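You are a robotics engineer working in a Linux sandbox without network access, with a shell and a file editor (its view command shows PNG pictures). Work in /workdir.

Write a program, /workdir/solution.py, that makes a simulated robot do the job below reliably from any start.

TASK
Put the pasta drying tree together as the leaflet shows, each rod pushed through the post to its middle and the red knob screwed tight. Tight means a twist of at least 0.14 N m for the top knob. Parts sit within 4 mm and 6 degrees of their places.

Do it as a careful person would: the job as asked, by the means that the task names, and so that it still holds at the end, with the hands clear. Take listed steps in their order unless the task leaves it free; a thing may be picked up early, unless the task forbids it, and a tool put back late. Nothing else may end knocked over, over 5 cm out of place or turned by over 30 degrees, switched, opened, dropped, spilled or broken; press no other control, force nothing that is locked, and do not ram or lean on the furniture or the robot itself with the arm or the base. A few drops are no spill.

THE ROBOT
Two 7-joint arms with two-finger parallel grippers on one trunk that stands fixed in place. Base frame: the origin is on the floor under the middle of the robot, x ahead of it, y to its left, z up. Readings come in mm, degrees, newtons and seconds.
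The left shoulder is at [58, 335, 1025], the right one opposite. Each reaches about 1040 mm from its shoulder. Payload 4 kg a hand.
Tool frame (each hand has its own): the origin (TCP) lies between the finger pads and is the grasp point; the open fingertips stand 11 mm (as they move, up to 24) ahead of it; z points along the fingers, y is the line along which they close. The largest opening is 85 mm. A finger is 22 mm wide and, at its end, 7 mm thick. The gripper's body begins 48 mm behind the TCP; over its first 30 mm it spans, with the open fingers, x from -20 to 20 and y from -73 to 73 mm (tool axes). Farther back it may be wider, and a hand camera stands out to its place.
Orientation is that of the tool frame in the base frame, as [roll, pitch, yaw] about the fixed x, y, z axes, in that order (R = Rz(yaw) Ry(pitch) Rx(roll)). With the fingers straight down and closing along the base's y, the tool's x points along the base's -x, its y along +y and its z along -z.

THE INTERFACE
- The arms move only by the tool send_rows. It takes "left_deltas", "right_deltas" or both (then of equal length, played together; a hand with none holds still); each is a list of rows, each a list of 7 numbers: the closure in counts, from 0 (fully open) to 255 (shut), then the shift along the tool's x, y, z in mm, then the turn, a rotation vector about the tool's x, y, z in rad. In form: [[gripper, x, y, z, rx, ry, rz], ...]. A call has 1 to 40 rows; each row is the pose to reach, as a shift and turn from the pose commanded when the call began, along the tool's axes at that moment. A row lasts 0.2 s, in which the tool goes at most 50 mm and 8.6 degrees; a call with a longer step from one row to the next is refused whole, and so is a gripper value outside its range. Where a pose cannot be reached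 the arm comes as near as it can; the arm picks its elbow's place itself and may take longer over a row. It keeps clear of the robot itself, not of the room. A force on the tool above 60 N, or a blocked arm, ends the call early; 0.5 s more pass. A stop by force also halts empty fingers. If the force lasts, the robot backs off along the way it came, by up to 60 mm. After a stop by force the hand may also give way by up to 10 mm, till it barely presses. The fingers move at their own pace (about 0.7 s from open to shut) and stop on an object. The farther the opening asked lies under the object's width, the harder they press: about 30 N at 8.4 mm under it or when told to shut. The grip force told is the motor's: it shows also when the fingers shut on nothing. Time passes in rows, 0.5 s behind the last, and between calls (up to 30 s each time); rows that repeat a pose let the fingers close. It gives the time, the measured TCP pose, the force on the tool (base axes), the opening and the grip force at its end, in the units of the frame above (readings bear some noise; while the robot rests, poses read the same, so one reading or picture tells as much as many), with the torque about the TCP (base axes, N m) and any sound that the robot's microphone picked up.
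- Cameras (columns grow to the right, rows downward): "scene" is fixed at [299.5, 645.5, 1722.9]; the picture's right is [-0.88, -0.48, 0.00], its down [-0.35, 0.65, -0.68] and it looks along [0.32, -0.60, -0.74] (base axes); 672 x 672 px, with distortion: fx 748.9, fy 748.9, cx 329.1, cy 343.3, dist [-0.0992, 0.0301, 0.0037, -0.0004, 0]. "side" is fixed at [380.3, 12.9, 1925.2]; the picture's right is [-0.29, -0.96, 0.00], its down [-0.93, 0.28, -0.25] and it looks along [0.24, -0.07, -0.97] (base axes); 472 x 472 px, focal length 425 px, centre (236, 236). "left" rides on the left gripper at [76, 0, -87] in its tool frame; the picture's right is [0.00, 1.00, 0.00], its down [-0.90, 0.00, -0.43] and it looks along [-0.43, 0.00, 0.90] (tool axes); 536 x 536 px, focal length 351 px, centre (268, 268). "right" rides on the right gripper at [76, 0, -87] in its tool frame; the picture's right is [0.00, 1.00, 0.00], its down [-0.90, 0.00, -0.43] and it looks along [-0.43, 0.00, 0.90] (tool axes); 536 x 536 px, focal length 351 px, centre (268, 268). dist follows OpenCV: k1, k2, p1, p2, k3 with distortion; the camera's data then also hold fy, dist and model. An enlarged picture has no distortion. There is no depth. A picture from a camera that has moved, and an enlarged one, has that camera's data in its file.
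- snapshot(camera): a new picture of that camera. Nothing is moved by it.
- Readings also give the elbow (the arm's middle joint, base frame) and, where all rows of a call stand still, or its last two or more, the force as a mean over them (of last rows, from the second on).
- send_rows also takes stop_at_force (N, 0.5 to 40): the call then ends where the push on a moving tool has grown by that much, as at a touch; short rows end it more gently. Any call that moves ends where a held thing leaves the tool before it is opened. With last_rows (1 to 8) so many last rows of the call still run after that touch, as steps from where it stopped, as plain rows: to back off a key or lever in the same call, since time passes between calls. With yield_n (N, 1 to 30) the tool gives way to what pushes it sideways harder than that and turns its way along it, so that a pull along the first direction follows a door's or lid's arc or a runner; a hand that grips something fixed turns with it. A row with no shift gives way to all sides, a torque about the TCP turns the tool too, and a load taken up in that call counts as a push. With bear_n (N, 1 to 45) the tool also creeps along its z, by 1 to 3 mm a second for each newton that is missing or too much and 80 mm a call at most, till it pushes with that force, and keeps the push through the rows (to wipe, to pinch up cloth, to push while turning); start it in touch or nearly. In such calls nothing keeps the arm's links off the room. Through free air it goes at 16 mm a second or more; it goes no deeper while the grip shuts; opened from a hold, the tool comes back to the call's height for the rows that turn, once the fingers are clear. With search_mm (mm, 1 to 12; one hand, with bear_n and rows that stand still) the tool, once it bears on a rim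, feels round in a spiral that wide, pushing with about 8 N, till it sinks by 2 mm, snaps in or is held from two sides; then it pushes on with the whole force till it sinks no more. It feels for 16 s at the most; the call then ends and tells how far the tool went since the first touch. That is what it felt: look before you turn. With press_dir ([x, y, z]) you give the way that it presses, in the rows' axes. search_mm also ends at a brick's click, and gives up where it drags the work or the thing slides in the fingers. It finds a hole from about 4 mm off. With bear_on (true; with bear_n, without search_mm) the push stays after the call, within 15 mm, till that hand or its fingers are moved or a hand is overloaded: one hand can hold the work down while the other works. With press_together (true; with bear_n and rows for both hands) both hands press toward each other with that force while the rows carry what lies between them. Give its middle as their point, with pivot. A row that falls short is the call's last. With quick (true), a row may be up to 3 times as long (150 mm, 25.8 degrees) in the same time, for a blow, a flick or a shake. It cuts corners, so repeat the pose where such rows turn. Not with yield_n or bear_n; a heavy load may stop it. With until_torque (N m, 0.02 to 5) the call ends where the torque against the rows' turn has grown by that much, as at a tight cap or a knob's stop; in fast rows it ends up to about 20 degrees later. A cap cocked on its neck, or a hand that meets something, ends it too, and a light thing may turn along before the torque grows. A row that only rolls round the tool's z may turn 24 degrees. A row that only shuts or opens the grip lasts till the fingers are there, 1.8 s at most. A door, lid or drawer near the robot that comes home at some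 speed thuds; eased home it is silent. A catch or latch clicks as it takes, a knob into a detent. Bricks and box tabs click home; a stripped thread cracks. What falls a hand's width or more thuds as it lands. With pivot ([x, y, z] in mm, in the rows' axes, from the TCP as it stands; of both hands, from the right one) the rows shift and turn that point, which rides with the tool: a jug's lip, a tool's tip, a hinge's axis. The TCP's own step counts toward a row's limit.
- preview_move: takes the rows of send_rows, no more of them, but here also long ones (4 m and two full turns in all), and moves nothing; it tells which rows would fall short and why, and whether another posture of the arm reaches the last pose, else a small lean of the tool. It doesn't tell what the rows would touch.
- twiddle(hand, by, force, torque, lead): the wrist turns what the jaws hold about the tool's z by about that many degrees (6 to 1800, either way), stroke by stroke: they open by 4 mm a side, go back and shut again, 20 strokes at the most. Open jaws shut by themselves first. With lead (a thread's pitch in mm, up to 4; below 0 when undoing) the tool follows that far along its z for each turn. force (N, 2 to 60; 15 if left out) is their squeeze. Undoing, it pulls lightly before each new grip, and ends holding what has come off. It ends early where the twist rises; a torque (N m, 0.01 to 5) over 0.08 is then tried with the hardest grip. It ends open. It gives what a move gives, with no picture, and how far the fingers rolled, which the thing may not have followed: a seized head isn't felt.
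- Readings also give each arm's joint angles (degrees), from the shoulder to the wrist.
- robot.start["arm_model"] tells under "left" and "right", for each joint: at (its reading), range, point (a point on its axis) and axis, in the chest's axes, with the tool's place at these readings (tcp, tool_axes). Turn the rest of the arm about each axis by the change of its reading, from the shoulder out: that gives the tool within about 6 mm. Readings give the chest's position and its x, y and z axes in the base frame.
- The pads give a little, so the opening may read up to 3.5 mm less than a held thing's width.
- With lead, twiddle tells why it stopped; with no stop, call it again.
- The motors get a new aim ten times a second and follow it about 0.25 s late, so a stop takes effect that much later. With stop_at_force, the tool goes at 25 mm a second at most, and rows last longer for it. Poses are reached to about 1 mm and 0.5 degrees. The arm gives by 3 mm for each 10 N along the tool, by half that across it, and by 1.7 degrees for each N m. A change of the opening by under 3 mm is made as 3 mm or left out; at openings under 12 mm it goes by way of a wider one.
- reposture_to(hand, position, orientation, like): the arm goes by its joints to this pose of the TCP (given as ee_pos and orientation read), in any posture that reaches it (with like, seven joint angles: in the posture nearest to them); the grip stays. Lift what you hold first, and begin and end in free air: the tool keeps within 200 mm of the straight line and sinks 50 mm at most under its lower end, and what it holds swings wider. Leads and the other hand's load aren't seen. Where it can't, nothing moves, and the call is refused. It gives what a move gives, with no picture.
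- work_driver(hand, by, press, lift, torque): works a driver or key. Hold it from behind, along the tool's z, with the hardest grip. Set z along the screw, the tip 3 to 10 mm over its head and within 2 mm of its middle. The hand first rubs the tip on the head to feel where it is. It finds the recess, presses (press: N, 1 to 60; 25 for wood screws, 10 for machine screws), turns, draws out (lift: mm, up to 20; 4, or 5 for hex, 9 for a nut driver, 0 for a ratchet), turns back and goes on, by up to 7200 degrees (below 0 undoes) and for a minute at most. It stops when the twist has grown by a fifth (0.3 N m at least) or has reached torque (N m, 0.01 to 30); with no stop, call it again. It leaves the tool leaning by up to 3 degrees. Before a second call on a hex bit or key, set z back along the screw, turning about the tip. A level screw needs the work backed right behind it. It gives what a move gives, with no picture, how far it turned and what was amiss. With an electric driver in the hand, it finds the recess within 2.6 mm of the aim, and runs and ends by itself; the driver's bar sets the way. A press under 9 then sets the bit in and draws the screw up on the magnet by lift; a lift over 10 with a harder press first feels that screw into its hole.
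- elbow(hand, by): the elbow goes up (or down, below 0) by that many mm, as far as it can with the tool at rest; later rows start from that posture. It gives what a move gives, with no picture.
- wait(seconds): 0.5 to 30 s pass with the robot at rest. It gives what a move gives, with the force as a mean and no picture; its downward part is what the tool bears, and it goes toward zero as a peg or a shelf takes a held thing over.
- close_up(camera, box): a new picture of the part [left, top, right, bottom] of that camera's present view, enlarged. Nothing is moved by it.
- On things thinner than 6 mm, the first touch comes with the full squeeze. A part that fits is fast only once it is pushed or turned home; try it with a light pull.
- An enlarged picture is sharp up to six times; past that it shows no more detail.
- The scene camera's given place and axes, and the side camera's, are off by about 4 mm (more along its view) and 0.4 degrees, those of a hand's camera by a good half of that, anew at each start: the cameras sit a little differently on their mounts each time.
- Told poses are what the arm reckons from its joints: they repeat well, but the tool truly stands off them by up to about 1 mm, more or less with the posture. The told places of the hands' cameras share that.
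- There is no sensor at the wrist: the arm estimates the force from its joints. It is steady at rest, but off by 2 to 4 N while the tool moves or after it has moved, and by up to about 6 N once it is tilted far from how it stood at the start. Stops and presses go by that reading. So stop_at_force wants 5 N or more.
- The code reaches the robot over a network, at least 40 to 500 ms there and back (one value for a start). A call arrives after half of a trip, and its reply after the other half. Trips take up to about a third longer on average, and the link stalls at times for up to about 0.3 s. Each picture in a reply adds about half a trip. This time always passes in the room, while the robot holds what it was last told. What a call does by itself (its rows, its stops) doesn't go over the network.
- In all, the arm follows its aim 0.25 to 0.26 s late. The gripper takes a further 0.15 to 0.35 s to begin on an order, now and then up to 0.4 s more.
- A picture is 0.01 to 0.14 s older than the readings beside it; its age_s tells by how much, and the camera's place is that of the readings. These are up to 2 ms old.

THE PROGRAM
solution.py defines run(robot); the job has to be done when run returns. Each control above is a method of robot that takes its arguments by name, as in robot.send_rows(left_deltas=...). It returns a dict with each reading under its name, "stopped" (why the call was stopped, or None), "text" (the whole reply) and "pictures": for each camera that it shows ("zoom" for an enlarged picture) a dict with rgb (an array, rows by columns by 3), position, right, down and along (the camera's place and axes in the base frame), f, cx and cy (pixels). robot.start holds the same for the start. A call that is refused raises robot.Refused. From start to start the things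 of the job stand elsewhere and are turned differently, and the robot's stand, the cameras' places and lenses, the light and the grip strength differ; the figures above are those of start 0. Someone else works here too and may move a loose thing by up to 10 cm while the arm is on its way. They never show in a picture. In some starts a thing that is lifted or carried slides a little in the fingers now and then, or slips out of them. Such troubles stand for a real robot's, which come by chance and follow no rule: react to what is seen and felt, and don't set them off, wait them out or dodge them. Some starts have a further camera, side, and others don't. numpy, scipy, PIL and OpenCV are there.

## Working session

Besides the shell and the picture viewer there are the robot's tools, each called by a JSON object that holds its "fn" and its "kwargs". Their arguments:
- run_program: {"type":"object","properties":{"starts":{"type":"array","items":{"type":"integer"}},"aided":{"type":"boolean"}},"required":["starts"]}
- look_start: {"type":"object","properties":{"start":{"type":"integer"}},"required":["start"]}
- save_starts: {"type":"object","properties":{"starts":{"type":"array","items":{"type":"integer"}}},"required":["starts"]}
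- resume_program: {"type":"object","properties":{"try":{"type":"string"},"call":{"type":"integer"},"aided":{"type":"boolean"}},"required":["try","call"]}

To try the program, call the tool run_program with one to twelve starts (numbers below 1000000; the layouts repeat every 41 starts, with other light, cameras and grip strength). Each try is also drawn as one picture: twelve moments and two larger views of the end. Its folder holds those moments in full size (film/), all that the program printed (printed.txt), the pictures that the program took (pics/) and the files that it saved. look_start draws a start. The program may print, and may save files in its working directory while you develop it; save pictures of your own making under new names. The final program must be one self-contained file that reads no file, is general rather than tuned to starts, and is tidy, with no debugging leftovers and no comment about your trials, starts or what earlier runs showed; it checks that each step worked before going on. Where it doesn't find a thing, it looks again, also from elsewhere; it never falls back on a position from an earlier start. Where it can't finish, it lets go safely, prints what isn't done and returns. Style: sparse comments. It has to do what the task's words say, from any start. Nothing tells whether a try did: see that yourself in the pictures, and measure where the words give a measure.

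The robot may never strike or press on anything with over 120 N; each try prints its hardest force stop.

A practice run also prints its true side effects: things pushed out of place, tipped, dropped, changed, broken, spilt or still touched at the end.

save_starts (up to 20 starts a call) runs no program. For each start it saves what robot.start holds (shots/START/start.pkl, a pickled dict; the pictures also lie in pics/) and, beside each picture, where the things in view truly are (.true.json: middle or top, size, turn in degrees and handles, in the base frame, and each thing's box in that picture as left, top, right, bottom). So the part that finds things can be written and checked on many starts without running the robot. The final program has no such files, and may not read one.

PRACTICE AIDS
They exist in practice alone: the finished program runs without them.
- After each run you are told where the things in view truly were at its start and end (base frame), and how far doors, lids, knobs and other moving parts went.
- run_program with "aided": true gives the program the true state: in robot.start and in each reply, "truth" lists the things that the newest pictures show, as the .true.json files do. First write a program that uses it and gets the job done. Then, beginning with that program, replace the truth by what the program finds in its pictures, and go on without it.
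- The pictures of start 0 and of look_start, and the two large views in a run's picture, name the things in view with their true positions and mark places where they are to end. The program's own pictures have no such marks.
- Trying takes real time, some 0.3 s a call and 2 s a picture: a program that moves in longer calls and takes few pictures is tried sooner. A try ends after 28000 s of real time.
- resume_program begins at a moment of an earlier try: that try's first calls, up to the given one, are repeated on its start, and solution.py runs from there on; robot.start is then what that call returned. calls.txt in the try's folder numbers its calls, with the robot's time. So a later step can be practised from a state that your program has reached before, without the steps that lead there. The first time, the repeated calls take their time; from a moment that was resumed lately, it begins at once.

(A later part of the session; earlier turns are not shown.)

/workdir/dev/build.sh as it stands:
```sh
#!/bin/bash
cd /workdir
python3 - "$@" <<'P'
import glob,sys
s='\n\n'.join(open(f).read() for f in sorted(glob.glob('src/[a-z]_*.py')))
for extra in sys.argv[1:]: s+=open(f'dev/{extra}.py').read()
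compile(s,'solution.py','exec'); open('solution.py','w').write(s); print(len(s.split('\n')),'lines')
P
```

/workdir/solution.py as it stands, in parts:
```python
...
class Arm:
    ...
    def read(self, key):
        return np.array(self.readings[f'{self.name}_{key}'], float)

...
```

```bash
cd /workdir && dev/build.sh && cp solution.py dev/clean_035.py && python3 - <<'P'
import ast, re, collections
s = open('/workdir/solution.py').read(); t = ast.parse(s)
words = collections.Counter(re.findall(r'[A-Za-z_]\w*', s))
names = [n.name for n in ast.walk(t) if isinstance(n, (ast.FunctionDef, ast.ClassDef))]
names += [n.id for n in ast.walk(t) if isinstance(n, ast.Name) and isinstance(n.ctx, ast.Store)]
names += [n.attr for n in ast.walk(t) if isinstance(n, ast.Attribute) and isinstance(n.ctx, ast.Store)]
print('used once:', {n for n in names if words[n] < 2}); print('longest line', max(map(len, s.split('\n'))))
print([l.strip() for l in s.split('\n') if re.search(r'open\(|truth|pickle|print\(', l)])
P
```

```text
1966 lines
used once: set()
longest line 120
["print(f'{name}: {trouble}')", 'print(trouble)', "print('Not done:', ', '.join(name for name, _ in steps[n:]))", "print('The tree is put together.')"]
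```

{"fn": "run_program", "kwargs": {"starts": [20,21,22,23]}}

```text
start 20: the program ran to its end; ended at 1376 s after 642 calls; force stops 0; side effects: none; picture: runs/035_start20/film.png
truly, at the start (base frame, mm): marble foot middle [630.0, 12.0, 755.0], turned -40.0 degrees; drilled post middle [691.0, 182.0, 766.0], turned -91.0 degrees; drying rod middle [693.0, 385.0, 769.0], turned -91.0 degrees; drying rod middle [692.0, 340.0, 769.0], turned -91.0 degrees; drying rod middle [692.0, 295.0, 769.0], turned -91.0 degrees; drying rod middle [691.0, 250.0, 769.0], turned -91.0 degrees; drying rod middle [696.0, -399.0, 769.0], turned -86.0 degrees; drying rod middle [693.0, -354.0, 769.0], turned -86.0 degrees; drying rod middle [690.0, -309.0, 769.0], turned -86.0 degrees; drying rod middle [688.0, -264.0, 769.0], turned -86.0 degrees; top knob middle [718.0, -198.0, 770.0], turned -102.0 degrees; rod board middle [689.0, -294.0, 755.0], turned -86.0 degrees; post board middle [691.0, 280.0, 755.0], turned -91.0 degrees
truly, at the end (base frame, mm): marble foot middle [630.0, 12.0, 755.0], turned -40.0 degrees; drilled post middle [630.0, 12.0, 877.0], turned -130.0 degrees; drying rod middle [628.0, 13.0, 970.0], turned -130.0 degrees; drying rod middle [629.0, 12.0, 930.0], turned -129.0 degrees; drying rod middle [630.0, 12.0, 890.0], turned -129.0 degrees; drying rod middle [629.0, 12.0, 850.0], turned -130.0 degrees; drying rod middle [630.0, 12.0, 870.0], turned -41.0 degrees; drying rod middle [628.0, 11.0, 950.0], turned -41.0 degrees; drying rod middle [630.0, 12.0, 910.0], turned -41.0 degrees; drying rod middle [630.0, 12.0, 830.0], turned -40.0 degrees; top knob middle [630.0, 12.0, 1016.0], turned -88.0 degrees;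 rod board middle [689.0, -294.0, 755.0], turned -86.0 degrees
screw the knob on: the knob isn't where it was
The tree is put together.

start 21: the program ran to its end; ended at 1123 s after 655 calls; force stops 0; side effects: none; picture: runs/035_start21/film.png
truly, at the start (base frame, mm): marble foot middle [748.0, -6.0, 755.0], turned -108.0 degrees; drilled post middle [758.0, 185.0, 766.0], turned -85.0 degrees; drying rod middle [737.0, 387.0, 769.0], turned -85.0 degrees; drying rod middle [742.0, 342.0, 769.0], turned -85.0 degrees; drying rod middle [746.0, 298.0, 769.0], turned -85.0 degrees; drying rod middle [750.0, 253.0, 769.0], turned -85.0 degrees; drying rod middle [759.0, -405.0, 769.0], turned -85.0 degrees; drying rod middle [755.0, -360.0, 769.0], turned -85.0 degrees; drying rod middle [752.0, -315.0, 769.0], turned -85.0 degrees; drying rod middle [748.0, -271.0, 769.0], turned -85.0 degrees; top knob middle [733.0, -114.0, 760.0], turned -18.0 degrees; rod board middle [750.0, -301.0, 755.0], turned -85.0 degrees
truly, at the end (base frame, mm): marble foot middle [748.0, -6.0, 755.0], turned -108.0 degrees; drilled post middle [748.0, -6.0, 877.0], turned -108.0 degrees; drying rod middle [748.0, -6.0, 970.0], turned -109.0 degrees; drying rod middle [746.0, -6.0, 890.0], turned -108.0 degrees; drying rod middle [747.0, -6.0, 930.0], turned -109.0 degrees; drying rod middle [747.0, -7.0, 850.0], turned -108.0 degrees; drying rod middle [747.0, -7.0, 950.0], turned -18.0 degrees; drying rod middle [746.0, -10.0, 910.0], turned -18.0 degrees; drying rod middle [747.0, -7.0, 870.0], turned -18.0 degrees; drying rod middle [747.0, -7.0, 830.0], turned -18.0 degrees; top knob middle [748.0, -6.0, 1024.0], turned 92.0 degrees
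get the knob ready: the knob slipped out of the right hand
fit rod 4: the rod isn't where it should be
screw the knob on: the right hand finds no way
screw the knob on: the right hand finds no way
screw the knob on: the right hand finds no way
screw the knob on: the right hand finds no way
screw the knob on: the right hand finds no way
screw the knob on: the right hand finds no way
screw the knob on: the right hand finds no way
Not done: screw the knob on, check the rods, clear the hands

start 22: the program ran to its end; ended at 1162 s after 568 calls; force stops 0; side effects: none; picture: runs/035_start22/film.png
truly, at the start (base frame, mm): marble foot middle [689.0, 51.0, 755.0], turned 54.0 degrees; drilled post middle [746.0, 256.0, 766.0], turned -88.0 degrees; drying rod middle [738.0, 459.0, 769.0], turned -88.0 degrees; drying rod middle [740.0, 414.0, 769.0], turned -88.0 degrees; drying rod middle [741.0, 369.0, 769.0], turned -88.0 degrees; drying rod middle [743.0, 324.0, 769.0], turned -88.0 degrees; drying rod middle [745.0, -353.0, 769.0], turned -84.0 degrees; drying rod middle [740.0, -308.0, 769.0], turned -84.0 degrees; drying rod middle [736.0, -264.0, 769.0], turned -84.0 degrees; drying rod middle [731.0, -219.0, 769.0], turned -84.0 degrees; top knob middle [755.0, -122.0, 770.0], turned -125.0 degrees
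truly, at the end (base frame, mm): marble foot middle [689.0, 51.0, 755.0], turned 54.0 degrees; drilled post middle [689.0, 51.0, 877.0], turned -127.0 degrees; drying rod middle [689.0, 52.0, 970.0], turned -125.0 degrees; drying rod middle [689.0, 52.0, 930.0], turned -126.0 degrees; drying rod middle [689.0, 52.0, 890.0], turned -126.0 degrees; drying rod middle [689.0, 52.0, 850.0], turned -127.0 degrees; drying rod middle [688.0, 51.0, 910.0], turned -37.0 degrees; drying rod middle [689.0, 51.0, 950.0], turned -37.0 degrees; drying rod middle [689.0, 52.0, 870.0], turned -37.0 degrees; drying rod middle [688.0, 50.0, 830.0], turned -37.0 degrees; top knob middle [689.0, 51.0, 1016.0], turned -128.0 degrees
screw the knob on: the knob isn't where it was
The tree is put together.

start 23: the program ran to its end; ended at 1147 s after 607 calls; force stops 0; side effects: none; picture: runs/035_start23/film.png
truly, at the start (base frame, mm): marble foot middle [675.0, 48.0, 755.0], turned -60.0 degrees; drilled post middle [694.0, 243.0, 766.0], turned -90.0 degrees; drying rod middle [694.0, 446.0, 769.0], turned -90.0 degrees; drying rod middle [694.0, 401.0, 769.0], turned -90.0 degrees; drying rod middle [694.0, 356.0, 769.0], turned -90.0 degrees; drying rod middle [694.0, 311.0, 769.0], turned -90.0 degrees; drying rod middle [702.0, -348.0, 769.0], turned -85.0 degrees; drying rod middle [698.0, -303.0, 769.0], turned -85.0 degrees; drying rod middle [694.0, -258.0, 769.0], turned -85.0 degrees; drying rod middle [691.0, -214.0, 769.0], turned -85.0 degrees; top knob middle [771.0, -150.0, 770.0], turned 92.0 degrees; rod board middle [693.0, -243.0, 755.0], turned -85.0 degrees; post board middle [694.0, 341.0, 755.0], turned -90.0 degrees
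truly, at the end (base frame, mm): marble foot middle [675.0, 48.0, 755.0], turned -60.0 degrees; drilled post middle [675.0, 48.0, 877.0], turned -151.0 degrees; drying rod middle [675.0, 49.0, 890.0], turned -153.0 degrees; drying rod middle [675.0, 49.0, 970.0], turned -151.0 degrees; drying rod middle [676.0, 47.0, 930.0], turned -150.0 degrees; drying rod middle [674.0, 50.0, 850.0], turned -153.0 degrees; drying rod middle [676.0, 48.0, 950.0], turned -62.0 degrees; drying rod middle [674.0, 47.0, 910.0], turned -62.0 degrees; drying rod middle [674.0, 47.0, 870.0], turned -63.0 degrees; drying rod middle [674.0, 47.0, 830.0], turned -63.0 degrees; top knob middle [675.0, 48.0, 1016.0], turned 90.0 degrees; post board middle [694.0, 340.0, 755.0], turned -90.0 degrees
fit rod 3: the rod slipped out of the right hand
fit rod 7: the rod slipped out of the right hand
check the rods: rod 1 isn't to be seen in the post
The tree is put together.
```

```bash
cd /workdir; wc -l runs/035_start21/calls.txt; head -3 runs/035_start21/calls.txt | cut -c1-300; awk 'NR>=405 && NR<=475' runs/035_start21/calls.txt | cut -c1-110; ls runs/035_start21/pics | grep png | tail -40 | tr '\n' ' '
```

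```text
655 runs/035_start21/calls.txt
1 3.9 s reposture_to
2 7.7 s reposture_to
3 7.8 s preview_move
405 692.4 s close_up
406 698.9 s send_rows
407 700.2 s send_rows
408 702.2 s send_rows
409 702.3 s close_up
410 704.6 s send_rows
411 707.5 s reposture_to
412 711.2 s reposture_to
413 714.9 s reposture_to
414 715.0 s preview_move
415 716.3 s send_rows
416 716.4 s close_up
417 717.7 s send_rows
418 720.1 s send_rows
419 721.8 s send_rows
420 723.0 s send_rows
421 723.4 s preview_move
422 732.0 s send_rows
423 733.5 s send_rows
424 733.6 s preview_move
425 735.5 s send_rows
426 738.5 s reposture_to
427 740.6 s reposture_to
428 744.6 s reposture_to
429 747.1 s reposture_to
430 747.2 s preview_move
431 747.3 s close_up
432 747.4 s close_up
433 749.5 s send_rows
434 749.6 s close_up
435 749.7 s close_up
436 750.9 s send_rows
437 753.9 s send_rows
438 755.5 s send_rows
439 757.5 s send_rows
440 757.6 s close_up
441 761.2 s reposture_to
442 764.1 s reposture_to
443 767.8 s reposture_to
444 767.9 s preview_move
445 768.0 s close_up
446 770.9 s reposture_to
447 773.4 s reposture_to
448 777.8 s reposture_to
449 777.9 s preview_move
450 783.1 s reposture_to
451 783.2 s preview_move
452 783.3 s snapshot
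453 786.3 s reposture_to
454 789.2 s reposture_to
455 789.3 s preview_move
456 789.4 s snapshot
457 791.2 s send_rows
458 792.6 s reposture_to
459 797.1 s reposture_to
460 799.6 s reposture_to
461 802.2 s reposture_to
462 802.3 s preview_move
463 802.4 s snapshot
464 805.5 s reposture_to
465 808.5 s reposture_to
466 808.6 s preview_move
467 808.7 s snapshot
468 813.5 s reposture_to
469 813.6 s preview_move
470 813.7 s close_up
471 816.6 s reposture_to
472 819.3 s reposture_to
473 819.4 s preview_move
474 824.6 s reposture_to
475 824.7 s preview_move
546_left.png 550_left.png 554_right.png 558_right.png 561_left.png 566_left.png 569_right.png 573_right.png 577_zoom.png 583_left.png 587_left.png 590_right.png 595_right.png 598_left.png 602_left.png 605_right.png 609_right.png 613_zoom.png 620_left.png 625_left.png 628_right.png 632_right.png 635_left.png 639_left.png 642_right.png 646_right.png 650_zoom.png 657_left.png 661_left.png 664_right.png 668_right.png 671_left.png 675_left.png 678_right.png 682_right.png 685_left.png 689_left.png 692_right.png 697_right.png 701_zoom.png 
```

View /workdir/runs/035_start21/film.png

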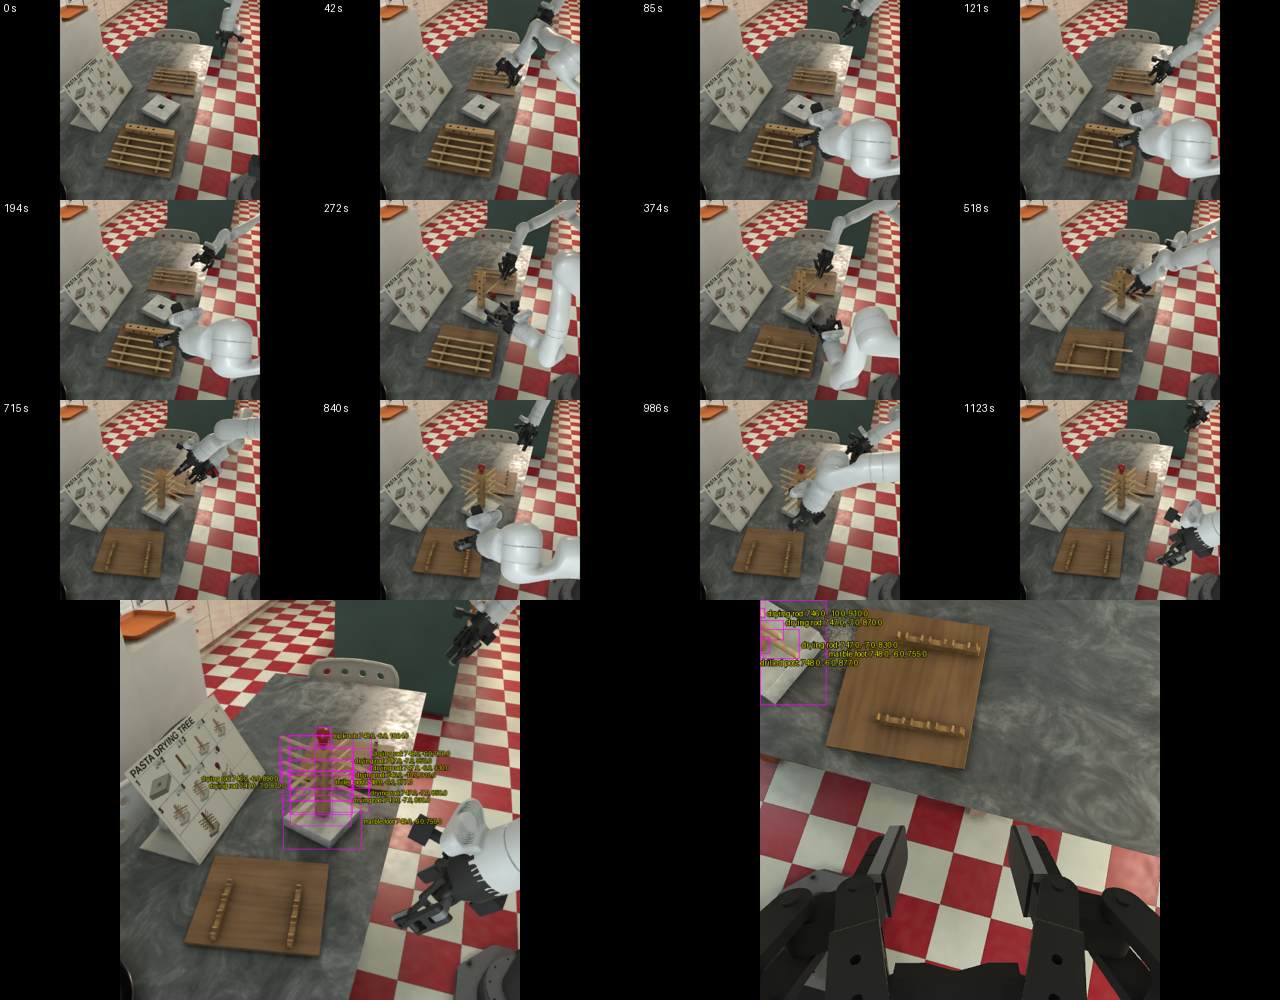

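```bash
cd /workdir && ls && wc -l src/* && cat src/g_job.py
```

```text
dev
pics
runs
shots
solution.py
src
src_bak_030
start0
  183 src/a_geo.py
  181 src/b_parts.py
  201 src/c_arm.py
  255 src/d_vis.py
  242 src/e_find.py
  298 src/f_scene.py
  593 src/g_job.py
 1953 total
# ---------------------------------------------------------------- the job

ENTRY = ROD_HALF + POST_HALF
CENTRED = (2.2, 2.5, 2.8, 2.8)
DIP = 0.016
TIGHT = 0.15


class Job(Scene):
    def __init__(self, robot):
        super().__init__(robot)
        self.standing = False
        self.offsets, self.finished = [], 0

    def hole(self, i):
        return self.post.pose @ frame(HOLES[i] * UP, hole_axis(i))

    def bore(self, i, rod, way):
        """Where a rod ends that goes this way through a hole. It dips a little, so the post's play can't jam it."""
        hole = self.hole(i)
        axis = hole[:3, 2] * np.sign(hole[:3, 2] @ rod.axis)
        return frame(hole[:3, 3] + .3 * UP, axis - DIP * np.sign(axis @ way) * UP, rod.pose[:3, 0])

    def seat(self):
        return shifted(self.foot.pose, -SOCKET_DEPTH * UP)

    def top(self):
        return apply(self.post.pose if self.standing else self.seat(), POST_LENGTH * UP)

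    def straighten(self):
        """Takes the post to stand upright in the foot, with its rods in it."""
        self.post.pose = self.seat()
        for i, rod in enumerate(self.fitted):
            rod.pose = along(self.hole(i), self.offsets[i])

    def follow_post(self):
        self.foot.pose = squared_up(pose(np.r_[self.post.pose[:2, 3], self.foot.middle[2]], self.post.pose[:3, :3]),
                                    self.post.pose)

    def knob_is_on(self):
        return bool(self.standing and self.knob and tilt(self.knob.pose) < 15
                    and np.linalg.norm(self.knob.pose[:3, 3] - self.top() - 4 * UP) < 9)

    def nearer_arm(self, place):
        return min(self.arms, key=lambda arm: np.linalg.norm(place - arm.shoulder))

    # Looking round

    def pictures(self, sights):
        views = []
        for arm, place, course, elevation, distance in sights:
            try:
                self.watch(arm, np.array([place]), course, elevation, distance, self.parts() + self.boards)
                views.append(self.look(arm, things=[self.post] + self.fitted if self.standing else []))
            except NoWay:
                continue
        return views

    def lookouts(self):
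        """Rounds of views: over each board, then round the foot, then far out."""
        centre = self.foot.middle if self.foot else np.array([700, 0, TABLE + FOOT_HEIGHT])
        places = [centre + 260 * arm.side * Y for arm in self.arms]
        if len(self.boards) == 2:
            places = sorted((.85 * board.middle + .15 * centre + 20 * UP for board in self.boards), key=lambda p: -p[1])
        yield [(arm, place, course * arm.side, elevation, 490) for arm, place in zip(self.arms, places)
               for course, elevation in ((0, 72), (-50, 57))]
        yield [(arm, centre + 60 * arm.side * Y, course * arm.side, elevation, 440) for arm in self.arms
               for course, elevation in ((-70, 50), (-20, 60))]
        yield [(arm, place + 280 * arm.side * Y + 40 * X, course * arm.side, 58, 520)
               for arm, place in zip(self.arms, places) for course in (35, -5)]

    def prepare(self):
        """Finds the foot and the boards, and sets both cameras right by the foot."""
        views = []
        for sights in self.lookouts():
            views += self.pictures(sights)
            self.foot = find_foot(views)
            if self.foot:
                break
        else:
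            raise Trouble("the foot isn't to be seen")
        self.boards = find_boards(views, self.foot)
        behind = max([self.foot.middle[0] + 200] + [board.corners()[:, 0].max() + 20 for board in self.boards])
        leaflet = block(pose(self.foot.middle * Y), (behind, -330, 0), (behind + 300, 330, TABLE + 290))
        self.unseen = self.unseen[:1] + [leaflet]
        for arm in self.arms:
            views = []
            for course, elevation, distance, roll in ((-65, 48, 320, 0), (-25, 68, 320, -80), (-15, 55, 270, 0)):
                self.watch(arm, self.foot.corners()[1::2], course * arm.side, elevation, distance, [self.foot],
                           roll=roll * arm.side)
                views.append(self.look(arm, self.foot.corners(), []))
            calibrate(views, self.foot)
        self.survey()
        self.unseen = [leaflet]

    def survey(self, rounds=1):
        """Finds anew where everything is, from more and more sides while something is missing."""
        views = []
        for n, sights in enumerate(self.lookouts(), 1):
            views += self.pictures(sights)
            if n >= rounds and len(views) > 1 and self.identify(views):
                return

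    def identify(self, views):
        if not shown_twice(refit(views, self.foot, 6, 3), .55):
            foot = find_foot(views)
            if not foot:
                return False
            self.foot.pose = squared_up(foot.pose, self.foot.pose)
        boards = find_boards(views, self.foot)
        self.boards = boards if len(boards) >= len(self.boards) else self.boards
        if self.standing:
            self.straighten()
            if self.finished < 8:
                self.notice_rod()
        elif not self.notice_post(views):
            self.post = find_post(views)
        wanted = 8 - len(self.fitted)
        heights = [TABLE + 29] + [TABLE + 100] * (len(views) > 4 and self.standing)
        self.loose = find_rods(views, self.fitted, heights)[:wanted] if wanted else []
        for part in self.loose + [self.post] * bool(self.post and not self.standing):
            part.settle()
        self.locate_knob(views)
        return self.post and self.knob and len(self.loose) == wanted

    def notice_post(self, views):
        """Whether the post stands in the foot, and which way round."""
        fits = []
        for quarter in (0, 90):
            post = Post(nudged(self.seat(), (0, 0, 0, 0, 0, quarter)))
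            for view in views:
                view.screens = [(thing, box) for thing, box in view.screens if thing is not self.post]
            sweep(views, post, post.pose, (0, 4, 1), (1, 4, 1), (2, 6, 1))
            shares = polish(views, (post, post.pose, (1.5, 1.5, 2, .5, .5, 1)), slack=1)[0]
            if np.sort(shares)[-min(len(views), 2)] > .55 and abs(post.pose[2, 3] - self.seat()[2, 3]) < 3.5:
                fits.append((shares.sum(), post))
        if fits:
            self.post, self.standing = max(fits, key=lambda fit: fit[0])[1], True
            self.follow_post()
            self.straighten()
        return self.standing

    def notice_rod(self):
        """Looks from the side whether a rod was left in the next hole."""
        i = self.finished
        if len(self.fitted) == i:
            self.fitted.append(Rod(self.hole(i)))
            self.offsets.append(0.0)
        try:
            self.review_rods([i], int(ENTRY))
        except Missing:
            del self.fitted[i], self.offsets[i]

    def locate_knob(self, views):
        spots = [place for place in red_spots(views)
                 if place[2] < TABLE + 75 or np.linalg.norm((place - self.foot.middle)[:2]) < 150]
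        if self.knob_is_on() or self.knob and any(np.linalg.norm(place - self.knob.middle) < 9 for place in spots):
            return
        self.knob, tried = None, []
        for place in spots:
            if len(tried) < 3 and not self.knob and all(np.linalg.norm(place - old) > 25 for old in tried):
                tried.append(place)
                self.knob = self.examine_knob(place)
        if not self.knob and self.finished == 8:
            arm = self.nearer_arm(self.top())
            self.watch(arm, self.around_top(), -70 * arm.side, 14, 300, [self.post] + self.fitted)
            with suppress(Missing):
                self.knob_gap(arm)

    def examine_knob(self, place):
        points = Knob(pose(place - Knob.centre * UP)).corners()
        near, views = self.nearer_arm(place), []
        for arm, swing in ((near, 45), (near, -45), (near, 0), (self.other(near), 0)):
            try:
                self.watch(arm, points, bearing(place - arm.shoulder) + swing, 38, 270, self.boards)
            except NoWay:
                continue
            views.append(self.look(arm, points))
            knob = orient_knob(views, place) if len(views) > 2 else None
            if knob:
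                knob.settle()
                return knob
        return None

    # Handling

    def plan_for(self, kind, spots, leads, extra=(), side=0):
        """A plan for a part of this kind, best from one side. One that can't be taken as it lies is laid out anew."""
        for _ in range(4):
            parts = [part for part in [self.post, self.knob] + self.loose if isinstance(part, kind)]
            if not parts:
                raise Trouble(f'no {kind.name} is to be seen')
            handy = [part for part in parts if side * (part.middle - self.foot.middle)[1] > 0]
            plan = handy and self.choose(handy, spots, leads, extra) or self.choose(parts, spots, leads, extra)
            if plan:
                return plan
            if not any(self.lay_out(part, spots, leads, extra) for part in parts):
                break
        raise Trouble(f"the {kind.name} can't be taken the right way")

    def rests(self, part):
        """Frames in which a part can rest in a free place on a board."""
        things = [box for board in self.boards for box in board.blocks()[1:]]
        things += [box for thing in self.parts() if thing is not part for box in thing.blocks()]
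        knob = isinstance(part, Knob)
        places = []
        for board, x, y in itertools.product(self.boards, (-110, -50, 0, 110) if knob else (0,), (-95, -80, 0, 80)):
            place, way = apply(board.pose, (x, y, 0)), board.pose[:3, 0] * np.sign(board.pose[0, 0])
            room = clearance([frame(place + part.width / 2 * UP - part.centre * way, way)],
                             skin(part.blocks(pose())), things)[0]
            if room > 12:
                places.append((min(room, 40) + min(np.linalg.norm(place - self.foot.middle), 200) - place[0] / 3,
                               place, way))
        places = sorted(places, key=lambda place: -place[0])[:2]
        if knob:
            yield from (pose(place) for _, place, _ in places)
        swings = (180, 150, -150, 120, -120, 0, 30, -30) if knob else (0,)
        for (_, place, way), swing in itertools.product(places, swings):
            axis = turn(UP, swing) @ way
            yield frame(place + part.width / 2 * UP - part.centre * axis, axis)

    def lay_out(self, part, spots, leads, extra):
        """Moves a part to where it can be taken the right way."""
        options, place = [], part.pose
        for rest in list(self.rests(part)):
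            part.pose = rest
            sequel = self.choose([part], spots, leads, extra)
            part.pose = place
            plan = sequel and self.choose([part], [rest], [40 * UP])
            if plan:
                options.append(plan._replace(cost=plan.cost + sequel.cost))
            if plan and plan.cost < -30:
                break
        if not options:
            return False
        plan = min(options, key=lambda option: option.cost)
        self.bring(plan)
        self.set_down(plan.arm, plan.place)
        self.knob = None if part is self.knob else self.knob
        self.survey()
        return True

    def attend(self, plan, points, elevation, distance, skip):
        """Has the other hand's camera watch from the side."""
        helper, across = self.other(plan.arm), plan.place[:3, 1]
        course = bearing(across * np.sign(across @ (points.mean(0) - helper.shoulder)))
        self.watch(helper, points, course, elevation, distance, skip, placed(plan.place, plan.arm.hand()))

    def gauge(self, arm, base, points):
        """Measures the held part and what it goes into together, through both cameras."""
        part = arm.held
        if base is self.post:
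            self.straighten()
        views = [self.look(self.other(arm), points), self.look(arm, points)]
        shares = fit_held(views, base, part, arm.pose)
        if shares.min() < .55:
            raise Trouble(f"the {(base, part)[shares.argmin()].name} isn't where it should be")
        arm.grip = inv(arm.pose) @ part.pose
        if base is self.post:
            self.follow_post()

    def dither(self, misses):
        """A small sideways shift, so that a repeated miss isn't repeated exactly."""
        return heading(self.rng.uniform(0, 360)) * 1.2 * (misses > 1)

    def unmoved(self, arm, points):
        """Whether the post and the rod in the hand still show where they are taken to be."""
        view = self.look(self.other(arm), points)
        return all(polish([view], (part, pose(part.middle), (1, 1, 1, .5, .5, .5)))[0, 0] > .55
                   for part in (self.post, arm.held))

    def inspect(self, arm, points):
        """A picture of the standing tree, with the post fitted to it."""
        self.straighten()
        view = self.look(arm, points)
        facing = frame(self.post.pose[:3, 3], UP, view.eye - self.post.middle)
        if track([view], self.post, facing, (1.5, 1.5, .5, .3, .3, 1), (1, 12, .7))[0] < .4:
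            raise Trouble("the post isn't where it should be")
        self.follow_post()
        return view

    # The steps

    def ready_knob(self):
        """Sees to it that the knob can still be taken, right way up, once the rods stand over it."""
        half = ROD_HALF / np.sqrt(2) + 15
        diagonal = nudged(self.seat(), (0, 0, 0, 0, 0, 45))
        crown = block(diagonal, (-half, -half, HOLES[0] - 20), (half, half, HOLES[-1] + 10))
        if not self.knob_is_on():
            self.plan_for(Knob, [pose(self.top() + 7 * UP)], [35 * UP], [crown])

    def stand_post(self):
        if self.standing:
            return
        plan = self.plan_for(Post, [self.seat()], [(SOCKET_DEPTH + 35) * UP])
        arm, post = plan.arm, plan.part
        self.bring(plan)
        points = np.vstack([self.foot.corners()[1::2], apply(post.pose, [0 * UP, 90 * UP])])
        self.attend(plan, points, 32, 320, [self.foot, post])
        for attempt in range(5):
            self.gauge(arm, self.foot, points)
            seat = shifted(squared_up(self.seat(), post.pose), self.dither(attempt - 1))
            above = arm.carrying(shifted(seat, (SOCKET_DEPTH + 4) * UP))
            arm.go(above, step=10)
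            if attempt:
                arm.feel(arm.carrying(shifted(seat, -3 * UP)), 8, 2)
                if post.pose[2, 3] < seat[2, 3] + 3:
                    break
                arm.go(above, step=10)
        else:
            raise Trouble("the post doesn't go into the foot")
        self.release(arm)
        if not self.notice_post([self.look(self.other(arm), post.corners(), [self.foot])]):
            raise Trouble("the post doesn't stand in the foot")

    def thread_rod(self, i):
        self.straighten()
        ways = Rod(self.hole(i)).frames()
        side = np.sign(wrap(bearing(self.foot.middle) - bearing(ways[0][:3, 2]), 180))
        plan = self.plan_for(Rod, ways, [-(ENTRY + 30) * way[:3, 2] for way in ways], side=side)
        arm, rod = plan.arm, plan.part
        self.bring(plan)
        heights = np.clip(HOLES[i] + np.array([-50, 50]), 30, POST_LENGTH)
        near_hole = apply(self.post.pose, list(itertools.product(*[(-POST_HALF, POST_HALF)] * 2, heights)))
        route = [apply(T, [-ROD_HALF * UP, ROD_HALF * UP]) for T in (rod.pose, rod.pose, plan.place @ plan.grip)]
        self.attend(plan, np.vstack([near_hole[::3], *route]), 22, 380, [self.post, rod])
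        for attempt in range(8):
            self.gauge(arm, self.post, np.vstack([near_hole, apply(rod.pose, [-175 * UP, 175 * UP])]))
            bore = self.bore(i, rod, rod.axis) @ pose(self.dither(attempt))
            lead, mouth, inside = (arm.carrying(along(bore, depth - ENTRY)) for depth in (-30, -5, 14))
            if (np.array(apart(arm.goal, lead)) > (7, 3)).any():
                arm.go(lead, step=10)
                continue
            if not (arm.feel(mouth, 7, 5) or arm.feel(inside, 6, 2)) and self.unmoved(
                    arm, np.vstack([near_hole, rod.corners()])):
                break
            arm.go(lead, step=10)
        else:
            raise Trouble(f"rod {i + 1} doesn't go into the post")
        self.loose.remove(rod)
        self.fitted.append(rod)
        self.offsets.append(0.0)
        arm.source = None
        pads = apply(inv(arm.grip), 12 * UP)[2]
        arm.feel(shifted(inside, (ENTRY - 14 - max(pads + 36, 0)) * bore[:3, 2]), 7, 5)
        self.offsets[i] = self.offset(i)
        self.release(arm)
        self.measure_rods(self.other(arm), [i])

    def offset(self, i):
        hole = self.hole(i)
        return (self.fitted[i].middle - hole[:3, 3]) @ hole[:3, 2]

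    def span(self, indices):
        return np.vstack([apply(self.hole(i), (self.offsets[i] + np.array([[-165], [165]])) * UP) for i in indices])

    def measure_rods(self, arm, indices, reach=30):
        view = self.inspect(arm, self.span(indices))
        for i in indices:
            rod, hole = self.fitted[i], self.hole(i)
            rod.pose = along(hole, self.offsets[i])
            if fit_threaded(view, rod, hole, reach) + ridge(view, rod) < .9:
                raise Missing(f"rod {i + 1} isn't to be seen in the post")
            self.offsets[i] = self.offset(i)

    def review_rods(self, indices, reach=30):
        """Measures parallel rods from across and above them: from two places, and from a third if those disagree."""
        across = np.cross(self.hole(indices[0])[:3, 2], UP)
        course, readings = bearing(across * np.sign(across[0])), []
        arm = self.arms[int(course > 0)]
        for swing in (0, 5, -5):
            self.watch(arm, self.span(indices), course + swing, 48 + swing, 370, [self.post] + self.fitted)
            self.measure_rods(arm, indices, reach)
            readings.append(list(self.offsets))
            if swing and np.ptp(readings, axis=0).max() < 1.5:
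                break
        self.offsets = np.median(readings, axis=0).tolist()
        self.straighten()

    def shift_rod(self, i):
        """Slides a fitted rod toward its middle."""
        self.straighten()
        rod, plans = self.fitted[i], []
        shift = self.hole(i)[:3, 3] - rod.middle
        for way, hold, arm in itertools.product(rod.frames(), Rod.pushes, self.arms):
            ways = self.usable(arm, hold, rod.opening, [way], [shift], self.obstacles(rod), range(-90, 91, 15), 1)
            plans += [Plan(cost, arm, rod, hold, rod.opening, grip, tool, shifted(tool, shift), shift)
                      for cost, grip, tool, _ in ways]
        if not plans:
            raise Trouble(f"rod {i + 1} can't be reached")
        plan = min(plans, key=lambda plan: plan.cost - plan.hold.height / 10)
        arm = plan.arm
        arm.opening = rod.opening
        self.travel(arm, along(plan.pick, -STANDOFF), plan.pick, plan.place)
        self.close_on(arm, rod, plan.pick)
        arm.source = None
        bore = self.bore(i, rod, shift)
        arm.go(arm.carrying(along(bore, -shift @ bore[:3, 2])))
        arm.feel(arm.carrying(bore), 7, 3)
        self.offsets[i] = self.offset(i)
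        self.release(arm)

    def fit_rod(self, i):
        if len(self.fitted) == i:
            self.thread_rod(i)
        for attempt in range(6):
            if attempt or CENTRED[-1] <= abs(self.offsets[i]) < POST_HALF:
                self.review_rods([i])
            if abs(self.offsets[i]) < CENTRED[-1]:
                self.finished = i + 1
                return
            self.shift_rod(i)
        raise Trouble(f"rod {i + 1} can't be brought to its middle")

    def check_rods(self):
        for allowed in CENTRED:
            for first in (0, 1):
                self.review_rods(range(first, 8, 2))
            astray = np.flatnonzero(np.abs(self.offsets) > allowed)
            if not len(astray):
                return
            for i in astray:
                self.shift_rod(i)
        raise Trouble("the rods don't all stay at their middles")

    def around_top(self):
        return self.top() + list(itertools.product((-22, 22), (-22, 22), (-35, 70)))

    def place_knob(self):
        self.straighten()
        self.post.riders = self.fitted[-2:]
        plan = self.plan_for(Knob, [pose(self.top() + 7 * UP)], [35 * UP])
        arm, knob = plan.arm, plan.part
        self.bring(plan)
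        self.attend(plan, self.around_top(), 14, 270, [self.post, knob] + self.fitted)
        for attempt in range(5):
            self.gauge(arm, self.post, self.around_top())
            seat = frame(self.top() + self.dither(attempt - 1), self.post.axis, knob.pose[:3, 0])
            above = arm.carrying(along(seat, STUD + 4))
            arm.go(above, step=10)
            if attempt:
                arm.feel(arm.carrying(along(seat, 5)), 5, 1)
                if knob.pose[2, 3] < seat[2, 3] + STUD - 2.5:
                    break
                arm.go(above, step=10)
        else:
            raise Trouble("the knob doesn't go onto the stud")
        self.release(arm)
        self.knob_gap(self.other(arm))

    def knob_gap(self, arm):
        """How far the knob stands over the post."""
        view = self.inspect(arm, self.around_top())
        self.knob = self.knob or Knob(pose())
        self.knob.pose = frame(self.top() + 4 * UP, self.post.axis)
        sweep([view], self.knob, self.knob.pose, (2, 10, .5))
        if polish([view], (self.knob, self.knob.pose, (.4, .4, 3, 2, 2, 0)))[0, 0] < .5 or not self.knob_is_on():
            self.knob = None
            raise Missing("the knob isn't on the stud")
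        return (self.knob.pose[:3, 3] - self.top()) @ self.post.axis

    def widest_stroke(self):
        """The arm that can turn the knob farthest in one go, and the courses between which it can."""
        hand, blocks, strokes = skin(hand_blocks(Knob.opening)), self.obstacles(self.knob), []
        courses = np.arange(120, -121, -10)
        for arm, hold in itertools.product(self.arms, Knob.holds[:2]):
            tools = [pose(self.top()) @ gripping(hold, course) for course in courses]
            comfort = np.array([arm.comfort(T) for T in tools]) * (clearance(tools, hand, blocks) > 3)
            for a, b in itertools.combinations(range(len(courses)), 2):
                if b - a < 11 and comfort[a:b + 1].min() > 5:
                    ease = min(comfort[a:b + 1].min(), 25) - abs(courses[[a, b]].mean() + 25 * arm.side) / 5
                    strokes.append((courses[a] - courses[b] + ease + hold.pitch, arm, hold, courses[a], courses[b]))
        if not strokes:
            raise Trouble("the knob can't be turned")
        return max(strokes, key=lambda stroke: stroke[0])[1:]

    def foot_turned(self, arm):
        """Whether the foot has gone round with the knob."""
        before = self.foot.pose
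        view = self.look(arm, self.foot.corners())
        seen = track([view], self.foot, before, (1, 1, .3, 0, 0, 1), (5, 14, .5), slack=1)[0] > .6
        if not seen or twist_between(before, self.foot.pose)[5] > -3:
            self.foot.pose = before
            return False
        self.straighten()
        return True

    def screw_knob(self):
        """Runs the knob down in strokes, then turns on in short steps till the twist stays up."""
        arm, hold, first, last = self.widest_stroke()
        helper, courses = self.other(arm), np.linspace(first, last, 10)

        def tool(course):
            return pose(self.top() + gap * UP) @ gripping(hold, course)

        def turn_to(course, step, **options):
            now = first + wrap(bearing(arm.goal[:3, 2]) - first)
            stops = [tool(c) for c in np.linspace(now, course, int(abs(course - now) / step) + 2)[1:]]
            return arm.play(between(arm.goal, stops, 20, 8.4), **options)

        def twists():
            for course in courses[1:]:
                if turn_to(course, 4):
                    raise Trouble('the hand was stopped while it turned the knob')
                yield arm.read('ft_torque')[2]

        def holds_up(twist):
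            # The readings are rough: the weaker they are, the more of them have to bear the twist out.
            felt.append(twist - idle)
            return self.foot_turned(helper) or sum(felt[-4:]) > 12 * TIGHT or sum(felt[-36:]) > 36 * TIGHT
        gap = 4
        swept = [box for course in courses[::3] for box in placed(tool(course), hand_blocks(Knob.opening))]
        self.watch(helper, self.around_top(), last - 50 if arm.side < 0 else first + 50, 14, 300,
                   [self.post, self.knob] + self.fitted, swept)
        gap = self.knob_gap(helper)
        arm.opening = Knob.opening
        self.travel(arm, along(tool(first), -STANDOFF), *map(tool, courses))
        arm.go(along(tool(first), -35))
        arm.exit = along(arm.goal, 35 - STANDOFF)
        if arm.feel(tool(first), 8):
            raise Trouble('the hand met something on its way to the knob')
        idle, advance, felt = np.mean(list(twists())), THREAD * (first - last) / 360, []
        strokes = int(gap / advance)
        for n in range(2 * strokes + 8):
            turn_to(first, 8)
            arm.exit = along(arm.goal, -STANDOFF)
            arm.jaws(0)
            if not arm.grips(self.knob):
                raise Trouble("the knob isn't between the fingers")
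            nearly_down = gap < (2 if n > strokes else .8)
            tight = nearly_down and any(map(holds_up, twists()))
            stopped = not nearly_down and turn_to(last, 7, until_torque=.45)
            arm.jaws(Knob.opening - 4)
            arm.exit = along(arm.goal, -STANDOFF)
            gap = self.knob_gap(helper) if stopped or n % 4 == 0 or gap < 1.5 else gap - advance
            if tight:
                return self.leave(arm)
        raise Trouble("the knob doesn't come tight")

    def fit_knob(self):
        if not self.knob_is_on():
            self.place_knob()
        self.screw_knob()

    def clear_hands(self):
        for arm in self.arms:
            self.travel(arm, arm.rest)

    def let_go(self):
        """Puts down what a hand still holds and takes the hands out of the work."""
        for arm in self.arms:
            part = arm.held
            if part and not arm.grips(part):
                arm.held = None
                self.knob = None if part is self.knob else self.knob
                self.loose = [rod for rod in self.loose if rod is not part]
            if arm.held and arm.source is not None:
                self.leave(arm)
                self.travel(arm, shifted(arm.source @ inv(arm.grip), 40 * UP))
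                self.set_down(arm, arm.source @ inv(arm.grip))
            elif arm.held:
                self.release(arm)
            elif arm.opening == 0:
                arm.jaws((part or Knob).opening)
            self.leave(arm)


def run(robot):
    job = Job(robot)
    steps = [('find the parts', job.prepare), ('get the knob ready', job.ready_knob),
             ('stand the post', job.stand_post), *[(f'fit rod {i + 1}', partial(job.fit_rod, i)) for i in range(8)],
             ('screw the knob on', job.fit_knob), ('check the rods', job.check_rods),
             ('clear the hands', job.clear_hands)]
    for n, (name, step) in enumerate(steps):
        for attempt in range(7):
            try:
                if attempt:
                    job.let_go()
                if attempt and n:
                    job.survey(1 + attempt // 3)
                step()
                break
            except (Trouble, robot.Refused) as trouble:
                print(f'{name}: {trouble}')
        else:
            try:
                job.let_go()
                job.clear_hands()
            except (Trouble, robot.Refused) as trouble:
                print(trouble)
            print('Not done:', ', '.join(name for name, _ in steps[n:]))
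            return
    print('The tree is put together.')
```

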